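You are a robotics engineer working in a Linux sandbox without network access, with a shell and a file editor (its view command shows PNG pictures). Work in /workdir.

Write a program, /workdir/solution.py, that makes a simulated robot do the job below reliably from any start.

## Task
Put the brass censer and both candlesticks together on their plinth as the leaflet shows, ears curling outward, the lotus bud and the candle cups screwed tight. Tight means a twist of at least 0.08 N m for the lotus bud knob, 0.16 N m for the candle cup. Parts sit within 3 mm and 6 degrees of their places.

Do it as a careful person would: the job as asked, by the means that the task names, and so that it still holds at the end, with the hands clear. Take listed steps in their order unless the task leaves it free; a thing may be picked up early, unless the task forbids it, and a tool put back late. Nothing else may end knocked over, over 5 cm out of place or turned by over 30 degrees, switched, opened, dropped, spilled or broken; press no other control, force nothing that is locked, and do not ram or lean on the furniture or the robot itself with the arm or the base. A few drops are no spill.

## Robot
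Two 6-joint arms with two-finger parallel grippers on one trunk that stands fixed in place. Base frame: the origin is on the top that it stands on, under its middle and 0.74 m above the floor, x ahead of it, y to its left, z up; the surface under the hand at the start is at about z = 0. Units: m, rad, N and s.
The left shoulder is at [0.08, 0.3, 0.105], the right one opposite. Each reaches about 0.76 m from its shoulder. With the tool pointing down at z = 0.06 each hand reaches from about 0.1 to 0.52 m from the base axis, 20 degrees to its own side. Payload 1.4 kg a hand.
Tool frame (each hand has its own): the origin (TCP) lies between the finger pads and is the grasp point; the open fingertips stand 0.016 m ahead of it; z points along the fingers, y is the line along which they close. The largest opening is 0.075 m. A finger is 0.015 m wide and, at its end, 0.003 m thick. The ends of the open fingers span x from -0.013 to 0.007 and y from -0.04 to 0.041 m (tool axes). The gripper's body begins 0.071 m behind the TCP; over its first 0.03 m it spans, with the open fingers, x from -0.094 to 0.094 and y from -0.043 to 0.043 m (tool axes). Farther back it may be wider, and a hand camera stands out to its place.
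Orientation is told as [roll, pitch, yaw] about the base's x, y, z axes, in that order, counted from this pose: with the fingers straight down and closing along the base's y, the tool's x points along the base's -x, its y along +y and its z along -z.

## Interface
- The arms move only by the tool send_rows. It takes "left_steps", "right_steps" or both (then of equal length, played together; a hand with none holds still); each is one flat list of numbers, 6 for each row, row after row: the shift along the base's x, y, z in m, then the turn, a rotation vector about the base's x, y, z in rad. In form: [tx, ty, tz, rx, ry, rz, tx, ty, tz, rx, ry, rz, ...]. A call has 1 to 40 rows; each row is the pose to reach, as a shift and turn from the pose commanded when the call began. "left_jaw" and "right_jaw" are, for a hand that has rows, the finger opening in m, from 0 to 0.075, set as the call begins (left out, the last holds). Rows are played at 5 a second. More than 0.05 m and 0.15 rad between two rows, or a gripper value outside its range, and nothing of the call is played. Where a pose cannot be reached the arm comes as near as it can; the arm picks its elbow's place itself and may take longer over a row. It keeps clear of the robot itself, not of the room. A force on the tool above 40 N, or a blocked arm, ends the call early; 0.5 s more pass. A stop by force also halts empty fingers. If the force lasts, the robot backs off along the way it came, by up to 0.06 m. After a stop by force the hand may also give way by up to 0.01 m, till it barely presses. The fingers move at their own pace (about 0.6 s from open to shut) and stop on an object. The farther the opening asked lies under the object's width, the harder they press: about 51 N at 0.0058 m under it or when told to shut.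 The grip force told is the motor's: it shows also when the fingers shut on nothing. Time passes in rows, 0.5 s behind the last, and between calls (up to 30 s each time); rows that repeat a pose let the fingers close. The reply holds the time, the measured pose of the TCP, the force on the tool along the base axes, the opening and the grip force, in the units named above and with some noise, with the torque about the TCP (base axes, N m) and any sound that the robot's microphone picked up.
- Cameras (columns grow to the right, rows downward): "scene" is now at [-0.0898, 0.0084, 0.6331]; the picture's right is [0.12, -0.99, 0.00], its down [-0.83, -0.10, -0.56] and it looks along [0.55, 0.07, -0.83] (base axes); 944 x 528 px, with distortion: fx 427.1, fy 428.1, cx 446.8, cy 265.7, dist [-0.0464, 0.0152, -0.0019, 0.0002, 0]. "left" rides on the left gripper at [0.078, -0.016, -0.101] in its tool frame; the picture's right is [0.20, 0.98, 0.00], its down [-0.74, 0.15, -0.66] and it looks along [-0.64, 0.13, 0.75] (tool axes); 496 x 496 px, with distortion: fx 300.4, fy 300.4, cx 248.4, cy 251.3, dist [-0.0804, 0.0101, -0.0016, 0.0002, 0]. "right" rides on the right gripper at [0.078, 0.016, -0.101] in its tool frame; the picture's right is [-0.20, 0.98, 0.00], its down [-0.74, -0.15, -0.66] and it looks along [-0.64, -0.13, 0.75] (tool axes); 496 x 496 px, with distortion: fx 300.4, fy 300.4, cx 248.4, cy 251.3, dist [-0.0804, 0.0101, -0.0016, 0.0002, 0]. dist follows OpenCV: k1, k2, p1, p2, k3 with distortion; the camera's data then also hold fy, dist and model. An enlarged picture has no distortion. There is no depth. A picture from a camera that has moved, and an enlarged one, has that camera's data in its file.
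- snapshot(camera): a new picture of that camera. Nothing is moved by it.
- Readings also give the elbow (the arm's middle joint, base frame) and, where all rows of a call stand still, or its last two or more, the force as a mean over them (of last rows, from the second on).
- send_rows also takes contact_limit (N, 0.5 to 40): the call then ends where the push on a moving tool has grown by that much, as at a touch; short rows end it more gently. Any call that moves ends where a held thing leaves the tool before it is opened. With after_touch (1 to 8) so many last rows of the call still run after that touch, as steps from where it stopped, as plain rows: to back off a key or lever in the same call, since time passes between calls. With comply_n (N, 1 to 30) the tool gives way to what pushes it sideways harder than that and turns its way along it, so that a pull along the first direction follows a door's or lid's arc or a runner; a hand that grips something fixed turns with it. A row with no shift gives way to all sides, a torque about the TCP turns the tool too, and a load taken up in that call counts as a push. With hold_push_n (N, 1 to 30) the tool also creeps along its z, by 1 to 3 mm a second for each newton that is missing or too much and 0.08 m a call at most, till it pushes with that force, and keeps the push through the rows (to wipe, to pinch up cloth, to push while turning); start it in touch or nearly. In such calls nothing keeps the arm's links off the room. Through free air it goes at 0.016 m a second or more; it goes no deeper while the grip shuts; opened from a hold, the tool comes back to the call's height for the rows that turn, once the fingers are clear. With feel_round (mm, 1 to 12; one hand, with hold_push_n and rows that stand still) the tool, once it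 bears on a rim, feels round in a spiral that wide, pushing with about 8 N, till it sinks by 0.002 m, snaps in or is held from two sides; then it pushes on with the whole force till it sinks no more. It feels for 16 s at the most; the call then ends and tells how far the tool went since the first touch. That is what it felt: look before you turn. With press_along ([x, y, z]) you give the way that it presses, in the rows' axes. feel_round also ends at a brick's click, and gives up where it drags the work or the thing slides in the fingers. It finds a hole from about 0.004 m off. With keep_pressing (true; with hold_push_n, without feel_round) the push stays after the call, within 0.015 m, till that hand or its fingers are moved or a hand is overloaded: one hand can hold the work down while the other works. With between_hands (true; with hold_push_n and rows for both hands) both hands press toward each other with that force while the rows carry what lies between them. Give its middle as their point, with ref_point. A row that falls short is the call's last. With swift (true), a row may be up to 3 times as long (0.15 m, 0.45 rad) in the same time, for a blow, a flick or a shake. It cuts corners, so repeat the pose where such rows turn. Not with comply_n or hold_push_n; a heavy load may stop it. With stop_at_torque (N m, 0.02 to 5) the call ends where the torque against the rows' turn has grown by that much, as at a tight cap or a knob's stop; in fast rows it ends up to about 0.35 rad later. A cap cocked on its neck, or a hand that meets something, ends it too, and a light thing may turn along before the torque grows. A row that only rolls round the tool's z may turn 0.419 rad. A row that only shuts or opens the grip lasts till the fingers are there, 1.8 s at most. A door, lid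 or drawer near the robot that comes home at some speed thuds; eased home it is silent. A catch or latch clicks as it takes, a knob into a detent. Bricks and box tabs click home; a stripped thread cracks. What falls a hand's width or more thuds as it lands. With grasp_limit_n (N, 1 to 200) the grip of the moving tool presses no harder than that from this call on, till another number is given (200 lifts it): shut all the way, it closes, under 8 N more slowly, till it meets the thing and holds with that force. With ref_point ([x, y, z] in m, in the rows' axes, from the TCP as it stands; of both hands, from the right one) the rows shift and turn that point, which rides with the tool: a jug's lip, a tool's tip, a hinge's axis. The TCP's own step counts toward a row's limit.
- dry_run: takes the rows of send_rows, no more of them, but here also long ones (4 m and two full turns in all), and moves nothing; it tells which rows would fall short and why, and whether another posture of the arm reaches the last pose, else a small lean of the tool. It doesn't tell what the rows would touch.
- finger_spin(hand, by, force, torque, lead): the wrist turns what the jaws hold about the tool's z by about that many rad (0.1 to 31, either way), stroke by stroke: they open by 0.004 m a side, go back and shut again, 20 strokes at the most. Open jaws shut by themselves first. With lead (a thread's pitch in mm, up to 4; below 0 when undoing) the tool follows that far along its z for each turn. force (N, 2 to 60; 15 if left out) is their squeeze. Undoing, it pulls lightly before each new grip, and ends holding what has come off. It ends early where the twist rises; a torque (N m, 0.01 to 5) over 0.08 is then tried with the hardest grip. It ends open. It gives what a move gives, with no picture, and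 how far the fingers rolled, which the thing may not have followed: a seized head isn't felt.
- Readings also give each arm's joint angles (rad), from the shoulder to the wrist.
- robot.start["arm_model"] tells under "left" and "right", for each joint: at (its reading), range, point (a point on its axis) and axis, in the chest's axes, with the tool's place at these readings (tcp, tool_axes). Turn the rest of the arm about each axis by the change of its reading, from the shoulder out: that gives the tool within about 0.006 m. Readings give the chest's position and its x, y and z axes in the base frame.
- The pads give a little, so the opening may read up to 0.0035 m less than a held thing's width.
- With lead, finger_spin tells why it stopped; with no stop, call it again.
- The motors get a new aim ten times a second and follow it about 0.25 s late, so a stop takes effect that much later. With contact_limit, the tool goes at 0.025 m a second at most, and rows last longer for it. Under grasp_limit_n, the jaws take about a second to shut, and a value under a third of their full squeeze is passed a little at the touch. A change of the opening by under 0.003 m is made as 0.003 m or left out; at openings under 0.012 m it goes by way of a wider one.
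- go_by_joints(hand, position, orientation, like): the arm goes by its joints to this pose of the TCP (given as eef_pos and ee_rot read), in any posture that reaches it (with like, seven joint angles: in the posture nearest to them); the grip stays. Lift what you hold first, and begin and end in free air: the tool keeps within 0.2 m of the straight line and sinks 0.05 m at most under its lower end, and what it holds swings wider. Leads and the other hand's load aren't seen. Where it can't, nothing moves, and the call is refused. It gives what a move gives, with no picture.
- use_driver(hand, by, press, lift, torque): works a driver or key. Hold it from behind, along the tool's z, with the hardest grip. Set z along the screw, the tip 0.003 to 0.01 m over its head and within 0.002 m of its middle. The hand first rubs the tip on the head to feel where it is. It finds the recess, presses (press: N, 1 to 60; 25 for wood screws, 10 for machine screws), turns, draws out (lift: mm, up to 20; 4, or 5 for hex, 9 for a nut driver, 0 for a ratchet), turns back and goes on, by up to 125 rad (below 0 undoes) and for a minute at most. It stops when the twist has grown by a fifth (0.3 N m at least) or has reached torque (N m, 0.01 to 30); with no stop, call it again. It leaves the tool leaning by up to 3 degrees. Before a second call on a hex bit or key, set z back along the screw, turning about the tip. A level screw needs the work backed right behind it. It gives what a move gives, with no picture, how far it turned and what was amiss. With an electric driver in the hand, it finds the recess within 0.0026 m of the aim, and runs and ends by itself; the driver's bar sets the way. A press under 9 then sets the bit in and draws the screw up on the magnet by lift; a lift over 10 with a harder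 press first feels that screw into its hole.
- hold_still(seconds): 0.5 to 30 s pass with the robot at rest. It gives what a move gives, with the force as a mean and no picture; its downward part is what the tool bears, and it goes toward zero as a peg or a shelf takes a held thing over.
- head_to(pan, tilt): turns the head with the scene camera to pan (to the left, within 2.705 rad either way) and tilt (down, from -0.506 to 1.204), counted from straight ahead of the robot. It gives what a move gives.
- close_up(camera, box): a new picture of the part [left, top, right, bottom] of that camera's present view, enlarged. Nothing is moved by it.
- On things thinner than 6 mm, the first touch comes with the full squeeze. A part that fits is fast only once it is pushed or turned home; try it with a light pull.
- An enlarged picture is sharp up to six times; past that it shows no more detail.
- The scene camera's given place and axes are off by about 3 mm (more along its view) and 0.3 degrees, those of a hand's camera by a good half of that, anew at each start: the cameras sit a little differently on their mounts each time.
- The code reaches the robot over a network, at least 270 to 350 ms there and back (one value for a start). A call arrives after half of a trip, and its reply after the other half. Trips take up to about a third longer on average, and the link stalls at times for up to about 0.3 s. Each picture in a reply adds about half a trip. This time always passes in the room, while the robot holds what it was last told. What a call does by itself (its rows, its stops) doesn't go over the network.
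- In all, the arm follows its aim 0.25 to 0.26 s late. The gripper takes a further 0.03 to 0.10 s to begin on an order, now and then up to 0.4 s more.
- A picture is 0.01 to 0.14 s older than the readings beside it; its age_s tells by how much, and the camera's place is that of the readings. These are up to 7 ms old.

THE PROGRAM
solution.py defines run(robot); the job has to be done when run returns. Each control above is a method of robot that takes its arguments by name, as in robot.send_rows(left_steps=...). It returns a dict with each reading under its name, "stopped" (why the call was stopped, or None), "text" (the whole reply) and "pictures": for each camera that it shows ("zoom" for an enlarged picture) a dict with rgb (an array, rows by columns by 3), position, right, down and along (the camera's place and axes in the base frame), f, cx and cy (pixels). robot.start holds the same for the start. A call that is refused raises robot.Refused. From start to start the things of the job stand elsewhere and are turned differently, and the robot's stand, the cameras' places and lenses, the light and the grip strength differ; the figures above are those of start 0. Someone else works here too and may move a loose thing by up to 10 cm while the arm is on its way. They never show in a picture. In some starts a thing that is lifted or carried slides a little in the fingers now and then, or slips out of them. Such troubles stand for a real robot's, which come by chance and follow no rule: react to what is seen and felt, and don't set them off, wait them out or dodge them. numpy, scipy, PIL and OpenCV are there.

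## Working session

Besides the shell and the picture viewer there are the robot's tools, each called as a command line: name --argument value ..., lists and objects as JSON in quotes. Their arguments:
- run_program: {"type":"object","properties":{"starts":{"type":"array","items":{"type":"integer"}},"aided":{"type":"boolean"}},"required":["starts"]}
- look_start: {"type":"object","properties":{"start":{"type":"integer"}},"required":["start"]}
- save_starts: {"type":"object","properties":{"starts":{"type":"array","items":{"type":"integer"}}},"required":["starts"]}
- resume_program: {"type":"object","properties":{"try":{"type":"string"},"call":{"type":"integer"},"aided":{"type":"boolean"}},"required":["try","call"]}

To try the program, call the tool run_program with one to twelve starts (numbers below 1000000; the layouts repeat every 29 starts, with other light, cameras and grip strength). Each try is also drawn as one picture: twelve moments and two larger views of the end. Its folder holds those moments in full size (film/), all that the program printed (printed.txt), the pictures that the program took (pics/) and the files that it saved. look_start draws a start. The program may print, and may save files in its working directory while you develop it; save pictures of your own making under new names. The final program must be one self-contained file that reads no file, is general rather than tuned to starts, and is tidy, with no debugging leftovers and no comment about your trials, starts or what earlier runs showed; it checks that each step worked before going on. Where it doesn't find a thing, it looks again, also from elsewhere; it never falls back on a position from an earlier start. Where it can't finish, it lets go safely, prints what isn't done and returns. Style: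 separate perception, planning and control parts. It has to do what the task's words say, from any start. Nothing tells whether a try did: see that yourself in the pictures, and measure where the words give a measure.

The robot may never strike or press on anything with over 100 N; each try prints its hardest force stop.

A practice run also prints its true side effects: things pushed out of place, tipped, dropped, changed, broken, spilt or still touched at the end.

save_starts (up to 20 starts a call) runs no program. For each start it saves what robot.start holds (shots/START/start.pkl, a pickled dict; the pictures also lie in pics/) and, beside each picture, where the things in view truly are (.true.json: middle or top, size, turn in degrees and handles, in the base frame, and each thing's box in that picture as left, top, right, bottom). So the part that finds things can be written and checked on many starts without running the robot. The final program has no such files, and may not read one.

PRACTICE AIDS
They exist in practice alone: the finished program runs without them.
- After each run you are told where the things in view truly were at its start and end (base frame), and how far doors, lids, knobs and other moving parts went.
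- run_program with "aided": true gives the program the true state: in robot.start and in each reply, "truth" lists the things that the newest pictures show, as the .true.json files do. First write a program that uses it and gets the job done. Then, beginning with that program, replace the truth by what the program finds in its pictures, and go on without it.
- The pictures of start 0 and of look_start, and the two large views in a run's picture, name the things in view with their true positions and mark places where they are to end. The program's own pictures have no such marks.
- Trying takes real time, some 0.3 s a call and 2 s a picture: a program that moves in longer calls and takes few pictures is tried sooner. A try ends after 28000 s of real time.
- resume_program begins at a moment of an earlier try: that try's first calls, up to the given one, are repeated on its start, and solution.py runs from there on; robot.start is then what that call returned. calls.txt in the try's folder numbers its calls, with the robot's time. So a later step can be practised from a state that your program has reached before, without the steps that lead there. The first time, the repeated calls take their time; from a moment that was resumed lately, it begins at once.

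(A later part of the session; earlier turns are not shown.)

View /tmp/m.png

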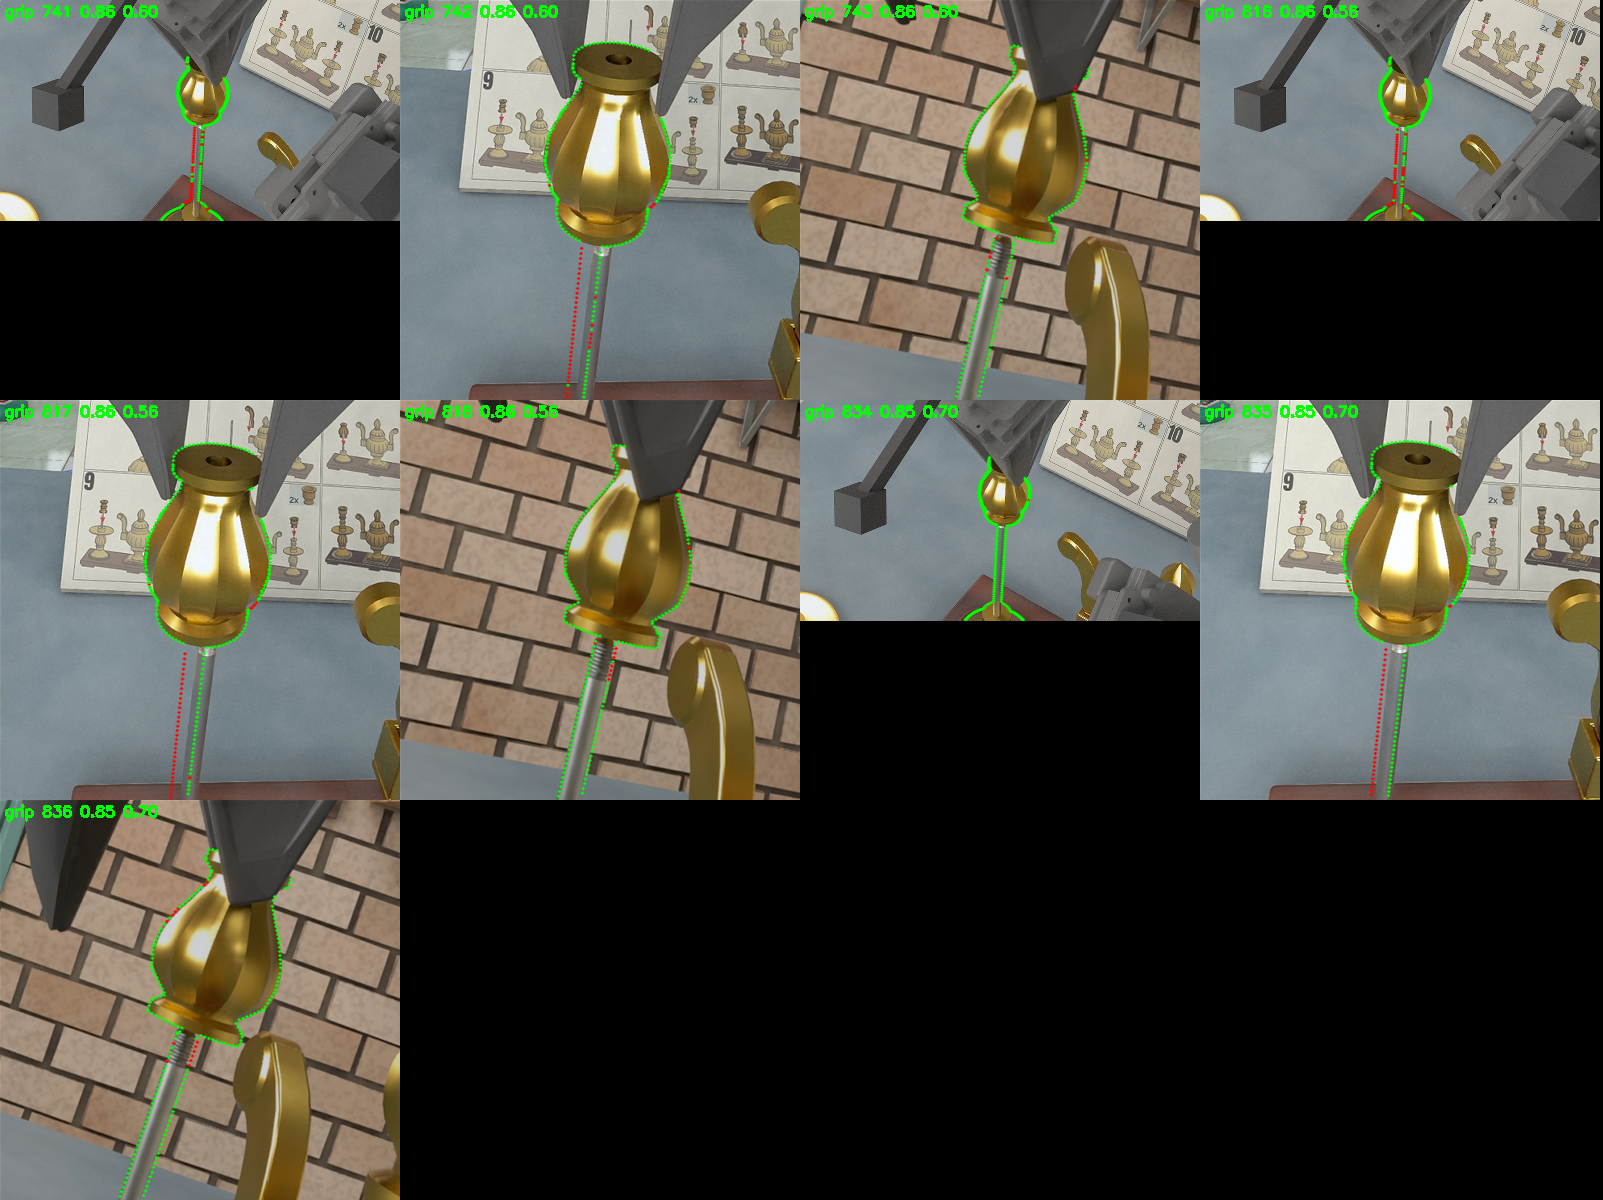

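```bash
cd /workdir && ls && wc -l src/*.py && cat dev/mk.sh && cat dev/few.py && cat dev/plan_test.py | head -80
```

```text
__pycache__
cache
dev
pics
runs
shots
solution.py
src
start0
   125 src/00_head.py
   148 src/10_arm.py
   181 src/20_shapes.py
    65 src/21_parts.py
    57 src/22_hand.py
   172 src/23_scene.py
   293 src/30_view.py
   284 src/35_fit.py
   273 src/40_find.py
   187 src/50_plan.py
   231 src/55_grasp.py
   223 src/56_planner.py
   308 src/60_drive.py
   374 src/70_look.py
   327 src/75_hands.py
   123 src/80_job.py
  3371 total
#!/bin/bash
cd /workdir; cat src/[0-8]*.py dev/rec.py "$@" > solution.py; python3 -m py_compile solution.py; date
Job.TRIES_FOR_A_STEP=9
exec(open('/workdir/dev/fit_test.py').read().split("if __name__")[0])
from off import things
ARMS={s:Arm(s) for s in SIDES}
def world(i):
    T=things(i); sc=Scene(); sc.loose=[body_of(t) for t in T if t['name'] in SH]; p=[t for t in T if 'plinth' in t['name']][0]
    for b in sc.loose:
        if b.shape is EAR: b.pose=b.pose@shift(-0.0025)@turn(1,3*DEG); sc.fixtures+=post_under(b)
        if b.shape is KNOB: b.pose=standing(*b.middle[:2],0,np.arctan2(b.pose[1,2],b.pose[0,2]))@(lambda r:turn(2,-np.arctan2(r[1,2],r[0,2]))@r)(usual_rests(KNOB)[0])
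    sc.plinth.part=Body(PLINTH,standing(*p['centre'][:2],0,np.radians(p['yaw'])))
    sc.fixtures.append(Body(Shape('leaflet',plate([(0,0),(160,285),(200,285),(250,0)],500)),shift(0.53,0.1)))
    sc.note_table(); return sc
import types
def log(*a): pass
def lean_deg(g): return round(np.arccos(-g.pose[2,2])/DEG)
def dry(job,verbose=False):
    sc,pl,ARMS=job.scene,job.planner,job.driver.arms; out=[]; n=0
    while (seats:=sc.pending()) and n<32:
        n+=1; sh=seats[0].shape; nm=sh.name.split()[-1]; t0=time.time()
        def force(seat):
            b=seat.part or next((b for b in sc.loose if b.shape is sh),None) or Body(sh,None); b.pose=seat.pose; sc.fill(seat,b); seat.tight=True
        if seats[0].part: seats[0].tight=True; continue
        if not any(b.shape is sh for b in sc.loose): out.append(nm+'?'); force(seats[0]); continue
        try: m=pl.next_move(seats)
        except Trouble as e: out.append(nm.upper()+'!take'); force(seats[0]); continue
        g=m.grasp; tag=f"{nm}:{g.side[0]}{lean_deg(g)}/{g.cost:.0f}"
        if m.seat is None: out.append(nm.upper()+'!plan'); force(seats[0]); continue
        sc.forget(m.part); sc.grip=Grip(g.side,m.part,g.hold,inverse(g.pose))
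        for k in range(4):
            if sp:=pl.target(m.seat).spin_for(ARMS[g.side],sc.grip): break
            h=pl.handover(sc.grip,m.seat)
            if not h: tag+='!HAND'; continue
            g=h.taking; tag+=f">{g.side[0]}{lean_deg(g)}h{sh.holds.index(g.hold)}/{h.cost:.0f}"; sc.grip=Grip(g.side,m.part,g.hold,inverse(g.pose))
        m.part.pose=m.seat.pose@turn(2,sp[0] if sp else 0); sc.fill(m.seat,m.part)
        if m.seat.base is None: tag+='R'
        if m.seat.twist:
            for P,L in((3,10),(16,5)):
                s=pl.stroke(m.seat,P,L); tag+=f"[{s.grasp.side[0]}{(s.begin-s.end)/DEG:.0f}]" if s else '[NONE]'
            m.seat.tight=True
        if time.time()-t0>6: tag+=f'({time.time()-t0:.0f}s)'
        if verbose or g.cost>6 or '[' in tag or 'R' in tag or '>' in tag or '!' in tag: out.append(tag)
    return ' '.join(out)
if __name__=='__main__':
  for i in map(int,sys.argv[1:]) if sys.argv[1:] else range(29):
    sc=world(i); t0=time.time()
    job=types.SimpleNamespace(scene=sc,planner=Planner(ARMS,sc,np.random.default_rng(0)),driver=types.SimpleNamespace(arms=ARMS))
    print(i,dry(job),f'{time.time()-t0:.0f}s',flush=True)
```

```bash
cd /workdir && cat src/35_fit.py
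```

```text
# =============================================================================
# Perception: fitting shapes to outlines
# =============================================================================

ROUGHNESS = {"brass": 0.16 * MM, "wood": 0.45 * MM}
EDGE_BIAS = 0.2 * MM
EDGE_POINTS = 6


def spread(*values):
    """A pose covariance from spreads in mm (x, y, z) and degrees (about x, y, z)."""
    return np.diag((np.array(values, float) * np.repeat([MM, DEG], 3)) ** 2)


def lever(frame, point):
    """The matrix that gives the small move of a point on a frame, in the base's axes, from the frame's in its own."""
    carry = np.kron(np.eye(2), frame[:3, :3])
    carry[:3, 3:] = np.cross(frame[:3, :3].T, point - frame[:3, 3]).T
    return carry


def tint(rgb, look):
    """How much colours lean toward a material: about 1 on it, 0 on the table."""
    red, green, blue = (rgb[..., i].astype(np.float32) for i in range(3))
    if look == "brass":
        return np.clip((np.minimum(green, 1.1 * red) - blue) / (green + blue + 16) / 0.3, 0, 1.3)
    if look == "wood":
        return np.clip((red - np.minimum(green, blue)) / (red + blue + 16) / 0.12 + 0.4, 0, 1.3)
    return np.zeros_like(red)


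def hulls_of(view, body):
    """For each piece: its corners on the picture's hull, in order, and their pixels."""
    pixels, first, hulls = view.pixels(apply(body.pose, body.shape.corners)), 0, []
    for piece in body.shape.pieces:
        own = pixels[first:first + len(piece.corners)]
        first += len(own)
        order = cv2.convexHull(own.astype(np.float32), returnPoints=False)[:, 0] if own.min() > -9e3 else []
        hulls.append((order, own[order]))
    return hulls


def paint(mask, hulls):
    for _, pixels in hulls:
        if len(pixels) > 2:
            cv2.fillConvexPoly(mask, np.round(pixels * 16).astype(np.int32), 1, shift=4)
    return mask


def silhouette(view, bodies):
    mask = np.zeros(view.size[::-1], np.uint8)
    for body in bodies:
        pixels = view.pixels(body.box)
        if (pixels.max(0) > 0).all() and (pixels.min(0) < view.size).all():
            paint(mask, hulls_of(view, body))
    return mask


def hidden(eye, points, bodies, margin=0.0):
    """Which points have one of the bodies, grown by margin, between them and the eye."""
    out = np.zeros(len(points), bool)
    for body in bodies:
        back = inverse(body.pose)
        start = apply(back, eye)
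        ways = apply(back, points) - start
        along = np.clip((body.shape.middle - start) @ ways.T / (ways ** 2).sum(1), 0, 1)
        near = np.flatnonzero(norm(start + along[:, None] * ways - body.shape.middle) < body.shape.radius + margin)
        for piece in body.shape.pieces if len(near) else ():
            height, rate = piece.planes[:, :3] @ start + piece.planes[:, 3] - margin, ways[near] @ piece.planes[:, :3].T
            cross = -height / np.where(abs(rate) < 1e-12, 1e-12, rate)
            enter = np.where(rate <= -1e-12, cross, 0.1).max(1)
            leave = np.where(rate > -1e-12, cross, 1).min(1)
            out[near] |= np.maximum(enter, 0.1) < np.minimum(leave, 1 - 3 * MM / norm(ways[near]))
    return out


class Outline:
    """Points on the visible outer outline of a body in a view, with their outward normals."""

    def __init__(self, view, body, others=(), count=220):
        hulls = hulls_of(view, body)
        extent = np.ptp(np.clip(view.pixels(body.box), 0, view.size), axis=0).sum()
        gap = max(1.0, 2 * extent / count)
        columns = []
        for piece, (order, pixels) in zip(body.shape.pieces, hulls):
            if piece.give is None or len(order) < 3:
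                continue
            sides = np.roll(pixels, -1, 0) - pixels
            run = np.r_[0, np.cumsum(norm(sides))]
            marks = np.arange(gap * (0.37 * len(columns) % 1), run[-1], gap)
            edge = np.minimum(np.searchsorted(run, marks, "right") - 1, len(order) - 1)
            start, end = order[edge], np.roll(order, -1)[edge]
            share = ((marks - run[edge]) / np.maximum(norm(sides)[edge], 1e-9))[:, None]
            normals = unit(sides[edge])[:, ::-1] * [1, -1]
            normals *= np.sign(((pixels[edge] - pixels.mean(0)) * normals).sum(1))[:, None]
            grazing = piece.round & (piece.corners[start, 2] != piece.corners[end, 2])
            columns.append((piece.corners[start] * (1 - share) + piece.corners[end] * share, normals,
                            np.maximum(piece.give, 0.012 * grazing), np.full(len(marks), piece.look)))
        if not columns:
            columns = [(np.zeros((0, 3)), np.zeros((0, 2)), np.zeros(0), np.zeros(0, str))]
        points, normals, give, looks = (np.concatenate(c) for c in zip(*columns))
        places = apply(body.pose, points)
        pixels = view.pixels(places)
        own = paint(np.zeros(view.size[::-1], np.uint8), hulls)
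        alike = silhouette(view, [o for o in others if o.shape.look == body.shape.look])

        def covered(mask, distance):
            spot = np.clip(np.round(pixels + distance * normals).astype(int), 0, view.size - 1)
            return mask[spot[:, 1], spot[:, 0]] > 0

        keep = view.inside(pixels, 3) & ~covered(own, 1.6) & ~covered(own, 3.5)
        self.whole = max(keep.sum(), 1)
        keep &= ~covered(alike, 0) & ~covered(alike, 4)
        keep[keep] = ~hidden(view.eye, places[keep], others, 0.7 * MM)
        self.points, self.normals, self.give, self.looks = points[keep], normals[keep], give[keep], looks[keep]
        self.pixels = pixels[keep]
        self.scale = view.scale_at(body.middle)
        self.spacing = gap / self.scale

    def __len__(self):
        return len(self.points)


def tint_slopes(view, look, shrink):
    """Gradient of the tint, in a picture made smaller by shrink; its length is at most 1."""
    key = look, shrink
    if key not in view.slopes:
        small = view.rgb if shrink == 1 else cv2.resize(view.rgb, None, fx=1 / shrink, fy=1 / shrink,
                                                        interpolation=cv2.INTER_AREA)
        level = cv2.GaussianBlur(np.minimum(tint(small, look), 1), (0, 0), 1.0)
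        slope = np.dstack([cv2.Sobel(level, cv2.CV_32F, 1, 0), cv2.Sobel(level, cv2.CV_32F, 0, 1)]) / 8
        view.slopes[key] = slope / np.sqrt((slope ** 2).sum(2, keepdims=True) + 0.1 ** 2)
    return view.slopes[key]


def best_shift(view, outline, reach, shrink=None):
    """The shift in pixels, within reach, that lays an outline best on the picture, and its score."""
    look = max(ROUGHNESS, key=lambda look: (outline.looks == look).sum())
    shrink = shrink or max(1, int(round(reach / 12)), int(outline.scale / 1500))
    slopes, used = tint_slopes(view, look, shrink), outline.looks == look
    steps = np.arange(-int(reach / shrink) - 1, int(reach / shrink) + 2)
    spots = np.round((outline.pixels[used] + 0.5) / shrink - 0.5).astype(int)
    columns = np.clip(spots[:, :1] + steps, 0, slopes.shape[1] - 1)
    rows = np.clip(spots[:, 1:] + steps, 0, slopes.shape[0] - 1)
    facing = -np.einsum("nrck,nk->nrc", slopes[rows[:, :, None], columns[:, None, :]],
                        outline.normals[used].astype(np.float32))
    score = (np.maximum(facing, 0) ** 2).sum(0) / max(len(facing), 8)
    score *= 1 - 0.1 * (steps[:, None] ** 2 + steps ** 2) / steps[-1] ** 2
    row, column = np.unravel_index(score.argmax(), score.shape)
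    return np.array([steps[column], steps[row]]) * float(shrink), float(score.max())


def rod_shift(view, pixels, normals, reach):
    """The shift in pixels, across a rod and within reach, that lays both its sides best on edges; None if none does."""
    across = np.linalg.svd(normals, full_matrices=False)[2][0]
    sides = [normals @ across > 0.9, normals @ across < -0.9]
    if min(side.sum() for side in sides) < 6:
        return None
    steps = np.arange(-int(reach) - 2, int(reach) + 2.1, 0.5)
    colours = cv2.remap(view.smooth, (pixels[:, None] + steps[:, None] * across).astype(np.float32), None,
                        cv2.INTER_LINEAR, borderMode=cv2.BORDER_REPLICATE)
    contrast = norm(colours[:, 4:] - colours[:, :-4]) / (colours[:, 2:-2].mean(2) + 40)
    peaks = contrast ** 2 / (contrast ** 2 + 0.06 ** 2) * (contrast >= maximum_filter1d(contrast, 3))
    edges = gaussian_filter1d(maximum_filter1d(peaks, 5), 2)
    score = np.sqrt(edges[sides[0]].mean(0) * edges[sides[1]].mean(0)) * (1 - 0.1 * (steps[2:-2] / reach) ** 2)
    rod_shift.last = score  #D
    return steps[2 + score.argmax()] * across if score.max() > 0.3 else None


def rough_edges(view, outline, reach, offsets, weights):
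    """Edges for the first stages of a fit, in which a steel rod is matched as a whole."""
    steel = outline.looks == "steel"
    move = rod_shift(view, outline.pixels[steel], outline.normals[steel], reach) if steel.any() else None
    weights[steel] = 0
    if move is not None:
        offsets[steel, 0], weights[steel, 0] = outline.normals[steel] @ move, 1
    return offsets, weights


def edges_near(view, outline, reach):
    """For each outline point, the likeliest edges along its normal: offsets (px) and weights."""
    offsets = np.arange(-reach - 5, reach + 5.1, 0.5, dtype=np.float32)
    line = outline.pixels[:, None] + offsets[:, None] * outline.normals[:, None]
    sideways = outline.normals[:, None, ::-1] * [1, -1]
    colours = sum(cv2.remap(view.smooth, (line + s * sideways).astype(np.float32), None, cv2.INTER_LINEAR,
                            borderMode=cv2.BORDER_REPLICATE) for s in (-1.2, 0, 1.2)) / 3
    level = np.zeros(colours.shape[:2], np.float32)
    for look in set(outline.looks):
        level[outline.looks == look] = np.minimum(tint(colours[outline.looks == look], look), 1)
    slope = norm(colours[:, 4:] - colours[:, :-4])[:, 7:-7]
    left, here, right = slope[:, :-2], slope[:, 1:-1], slope[:, 2:]
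    inner = np.maximum(level[:, :-20], level[:, 5:-15])
    outer = np.minimum(level[:, 15:-5], level[:, 20:])
    sense = np.clip(0.25 + 1.5 * (inner - outer), 0.03, 1) * np.clip(1.25 - outer, 0.1, 1)
    sense[outline.looks == "steel"] = 0.6
    contrast = here / (colours[:, 10:-10].mean(2) + 40)
    weight = sense * contrast ** 2 / (contrast ** 2 + 0.06 ** 2) * (here >= left) * (here > right)
    place = offsets[10:-10] + 0.25 * (left - right) / np.minimum(left - 2 * here + right, -1e-6)
    best = np.argsort(-weight, 1)[:, :3]
    weight = np.take_along_axis(weight, best, 1)
    return np.where(weight > 0, np.take_along_axis(place, best, 1), 0), weight


def fit_bodies(bodies, views, others=(), reach=0.004):
    """Moves bodies and cameras, within their doubts, so that the outlines lie on the pictures' edges.

    reach is how far off a body may be. Sets each body's pose, doubt, shown (the share of its outline
    that is not hidden), support (the share of that which was found), borne_out (how well each point
    was found, in the views that agree) and evidence (by what length the found outline outweighs the
    rest). Returns copies of the views with their new poses and doubts.
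    """
    views = [copy.copy(view) for view in views]
    things = list(bodies) + views
    priors = [thing.pose for thing in things]
    pairs = list(itertools.product(range(len(views)), range(len(bodies))))
    posed = 6 * len(things)
    stiffness = block_diag(*[np.linalg.inv(thing.doubt) for thing in things],
                           np.eye(len(pairs)), np.eye(len(pairs)) / 1.2 ** 2)
    extra, links = np.zeros(2 * len(pairs)), np.eye(len(stiffness))
    for v, b in pairs:
        if bodies[b].hand == views[v].camera:
            first = 6 * (len(bodies) + v)
            links[6 * b:6 * b + 6, first:first + 6] = -lever(shift(*views[v].eye), bodies[b].pose[:3, 3])
    stiffness = links.T @ stiffness @ links
    normal, found = stiffness, {}
    for stage, (search, width) in enumerate(((0, 3.0), (6, 2.5), (4, 1.4), (3, 0.9))):
        sets = []
        for pair, (v, b) in enumerate(pairs):
            view, body = views[v], bodies[b]
            outline = Outline(view, body, [o for o in bodies if o is not body] + list(others))
            if len(outline) < 10:
                continue
            grow = max(1.0, outline.scale / 3500)
            if stage == 0:
                move, score = best_shift(view, outline, reach * outline.scale)
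                offsets, weights = (outline.normals @ move)[:, None], np.full((len(outline), 1), float(score > 0.12))
            else:
                offsets, weights = edges_near(view, outline, int(search * grow))
            if stage < 2:
                offsets, weights = rough_edges(view, outline, reach * outline.scale, offsets, weights)
            sets.append((pair, outline, offsets, weights, width * grow))
        for _ in range(2 if stage == 0 else 4):
            away = np.r_[np.concatenate([difference(t.pose, p) for t, p in zip(things, priors)]), extra]
            normal, slope, found = stiffness.copy(), stiffness @ away, {}
            for pair, outline, offsets, weights, sigma in sets:
                v, b = pairs[pair]
                view, body = views[v], bodies[b]
                places = apply(body.pose, outline.points)
                local = apply(inverse(view.pose), places)
                pull = np.c_[outline.normals, -(outline.normals * local[:, :2]).sum(1) / local[:, 2]]
                pull = (pull * view.focal[0] / local[:, 2:]) @ view.pose[:3, :3].T
                give = outline.give * abs((pull @ body.pose[:3, :3])[:, :2] * outline.points[:, :2]).sum(1)
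                bias, swell, blur = pair, len(pairs) + pair, np.hypot(0.25, EDGE_BIAS * outline.scale)
                moved = ((view.pixels(places) - outline.pixels) * outline.normals).sum(1) + extra[bias] * blur
                misses = (moved + give * (extra[swell] - 1))[:, None] - offsets
                widths = np.hypot(sigma, give)[:, None] if stage else np.full((len(outline), 1), 1e3)
                odds = weights * np.exp(-0.5 * (misses / widths) ** 2)
                trust = odds.sum(1) / (odds.sum(1) + 0.12)
                miss = (odds * misses).sum(1) / (odds.sum(1) + 1e-9)
                noise = np.hypot(np.hypot(0.3 if stage else 1.5, ROUGHNESS[body.shape.look] * outline.scale), 0.8 * give)
                weight = trust / noise ** 2 * EDGE_POINTS / max(len(outline), 100)
                rows = np.c_[pull, np.cross(places - body.pose[:3, 3], pull),
                             -pull, -np.cross(places - view.eye, pull), np.full(len(pull), blur), give]
                used = np.r_[6 * b + np.arange(6), 6 * (len(bodies) + v) + np.arange(6), posed + bias, posed + swell]
                normal[np.ix_(used, used)] += rows.T @ (rows * weight[:, None])
                slope[used] += rows.T @ (weight * miss)
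                found[v, b] = outline, trust
            change = -np.linalg.solve(normal, slope)
            for thing, step in zip(things, change[:posed].reshape(-1, 6)):
                thing.pose = nudge(thing.pose, step)
            extra += change[posed:]
    covariance = np.linalg.inv(normal)
    for index, thing in enumerate(things):
        thing.doubt = covariance[6 * index:6 * index + 6, 6 * index:6 * index + 6]
    for b, body in enumerate(bodies):
        seen = [(outline, trust) for (_, own), (outline, trust) in found.items() if own == b]
        body.shown = max((len(outline) / outline.whole for outline, _ in seen), default=0.0)
        body.support = float(np.concatenate([trust for _, trust in seen]).mean()) if seen else 0.0
        body.borne_out = np.concatenate([[]] + [trust for _, trust in seen if trust.mean() > 0.45])
        body.evidence = sum((trust - 0.55).sum() * outline.spacing for outline, trust in seen)
    fit_bodies.found = {k: (*v, None) for k, v in found.items()}  #D
    return views
```

```bash
cd /workdir && dev/mk.sh dev/few.py && (time python3 dev/plan_test.py 4 11 13 14 25 27 16 17 > /tmp/pt1.txt 2>&1 &  time python3 dev/plan_test.py 18 20 22 23 24 26 28 15 > /tmp/pt2.txt 2>&1; wait); cat /tmp/pt1.txt /tmp/pt2.txt
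```

```text
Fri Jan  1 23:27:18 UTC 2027
4 bud:l38/2R bud:l38/1[l120][l75] ear:l23/1>r120h6/6>l8h0/3(10s) cup:l38/1[l120][l75] cup? 33s
11 bud? ear:r38/1>l120h6/7>r45h5/4(6s) cup:l45/1[r135][r75] cup:r23/4[r105][r75] 25s
13 FOOT!take bud:r68/10!HAND!HAND!HAND!HAND[r120][r75](24s) stem? stem? cup:l45/1[l120][l75] cup:r38/1[r120][r75] 43s
14 bud:r38/2R bud:r38/1[l105][l75] ear:r15/1>l112h6/7>r38h5/4(12s) cup:l30/1[l105][l75] cup? 34s
25 bud:r68/3R bud:r52/1[r120][r75] ear:r30/0>l112h6/7>r45h5/4(7s) cup:l38/1[r135][r75] cup? 27s
27 bud:l75/3R bud:l52/1[l120][l75] ear:r0/1>l128h6/10>r45h2/8(8s) cup:l38/1[l135][l75] cup? 35s
16 bud:r68/2[l135][l75] cup:l38/1[r120][r75] cup? 25s
17 bud:r68/2[r120][r75] cup:l38/1[l120][l75] cup? 24s
18 bud:l68/2[l120][l75] ear:l23/1>r112h6/5>l23h0/3(10s) cup:l38/1[l120][l75] cup? 31s
20 bud:r75/7[l105][l75] cup:l30/1[l120][l75] cup? 18s
22 bud:r98/4R bud:r52/1[l120][l75] ear:r30/1>l52h2/4 stem? cup:l52/1[r120][r75] cup? 27s
23 bud:r52/1[r120][r75] ear:r30/1>l68h2/7 neck? cup:l38/1[r120][r75] cup:l45/1[l120][l75] 25s
24 bud:l38/2R bud:l38/1[l135][l75] cup:l38/1[l120][l75] cup? 18s
26 bud:l38/2R bud:l38/1[l105][l75] cup:l38/1[l120][l75] cup? 21s
28 bud:r60/1[l120][l75] ear:r8/1>l105h6/5>r30h1/2(11s) NECK!take cup:l45/1[r120][r75] cup? 32s
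15 bud:r52/1[l120][l75] ear:l38/0>r112h6/5>l23h0/3(10s) cup:l38/1[l135][l75] cup? 32s
real	3m24.803s
user	3m21.588s
sys	0m0.814s

real	4m6.713s
user	3m59.969s
sys	0m4.628s
```

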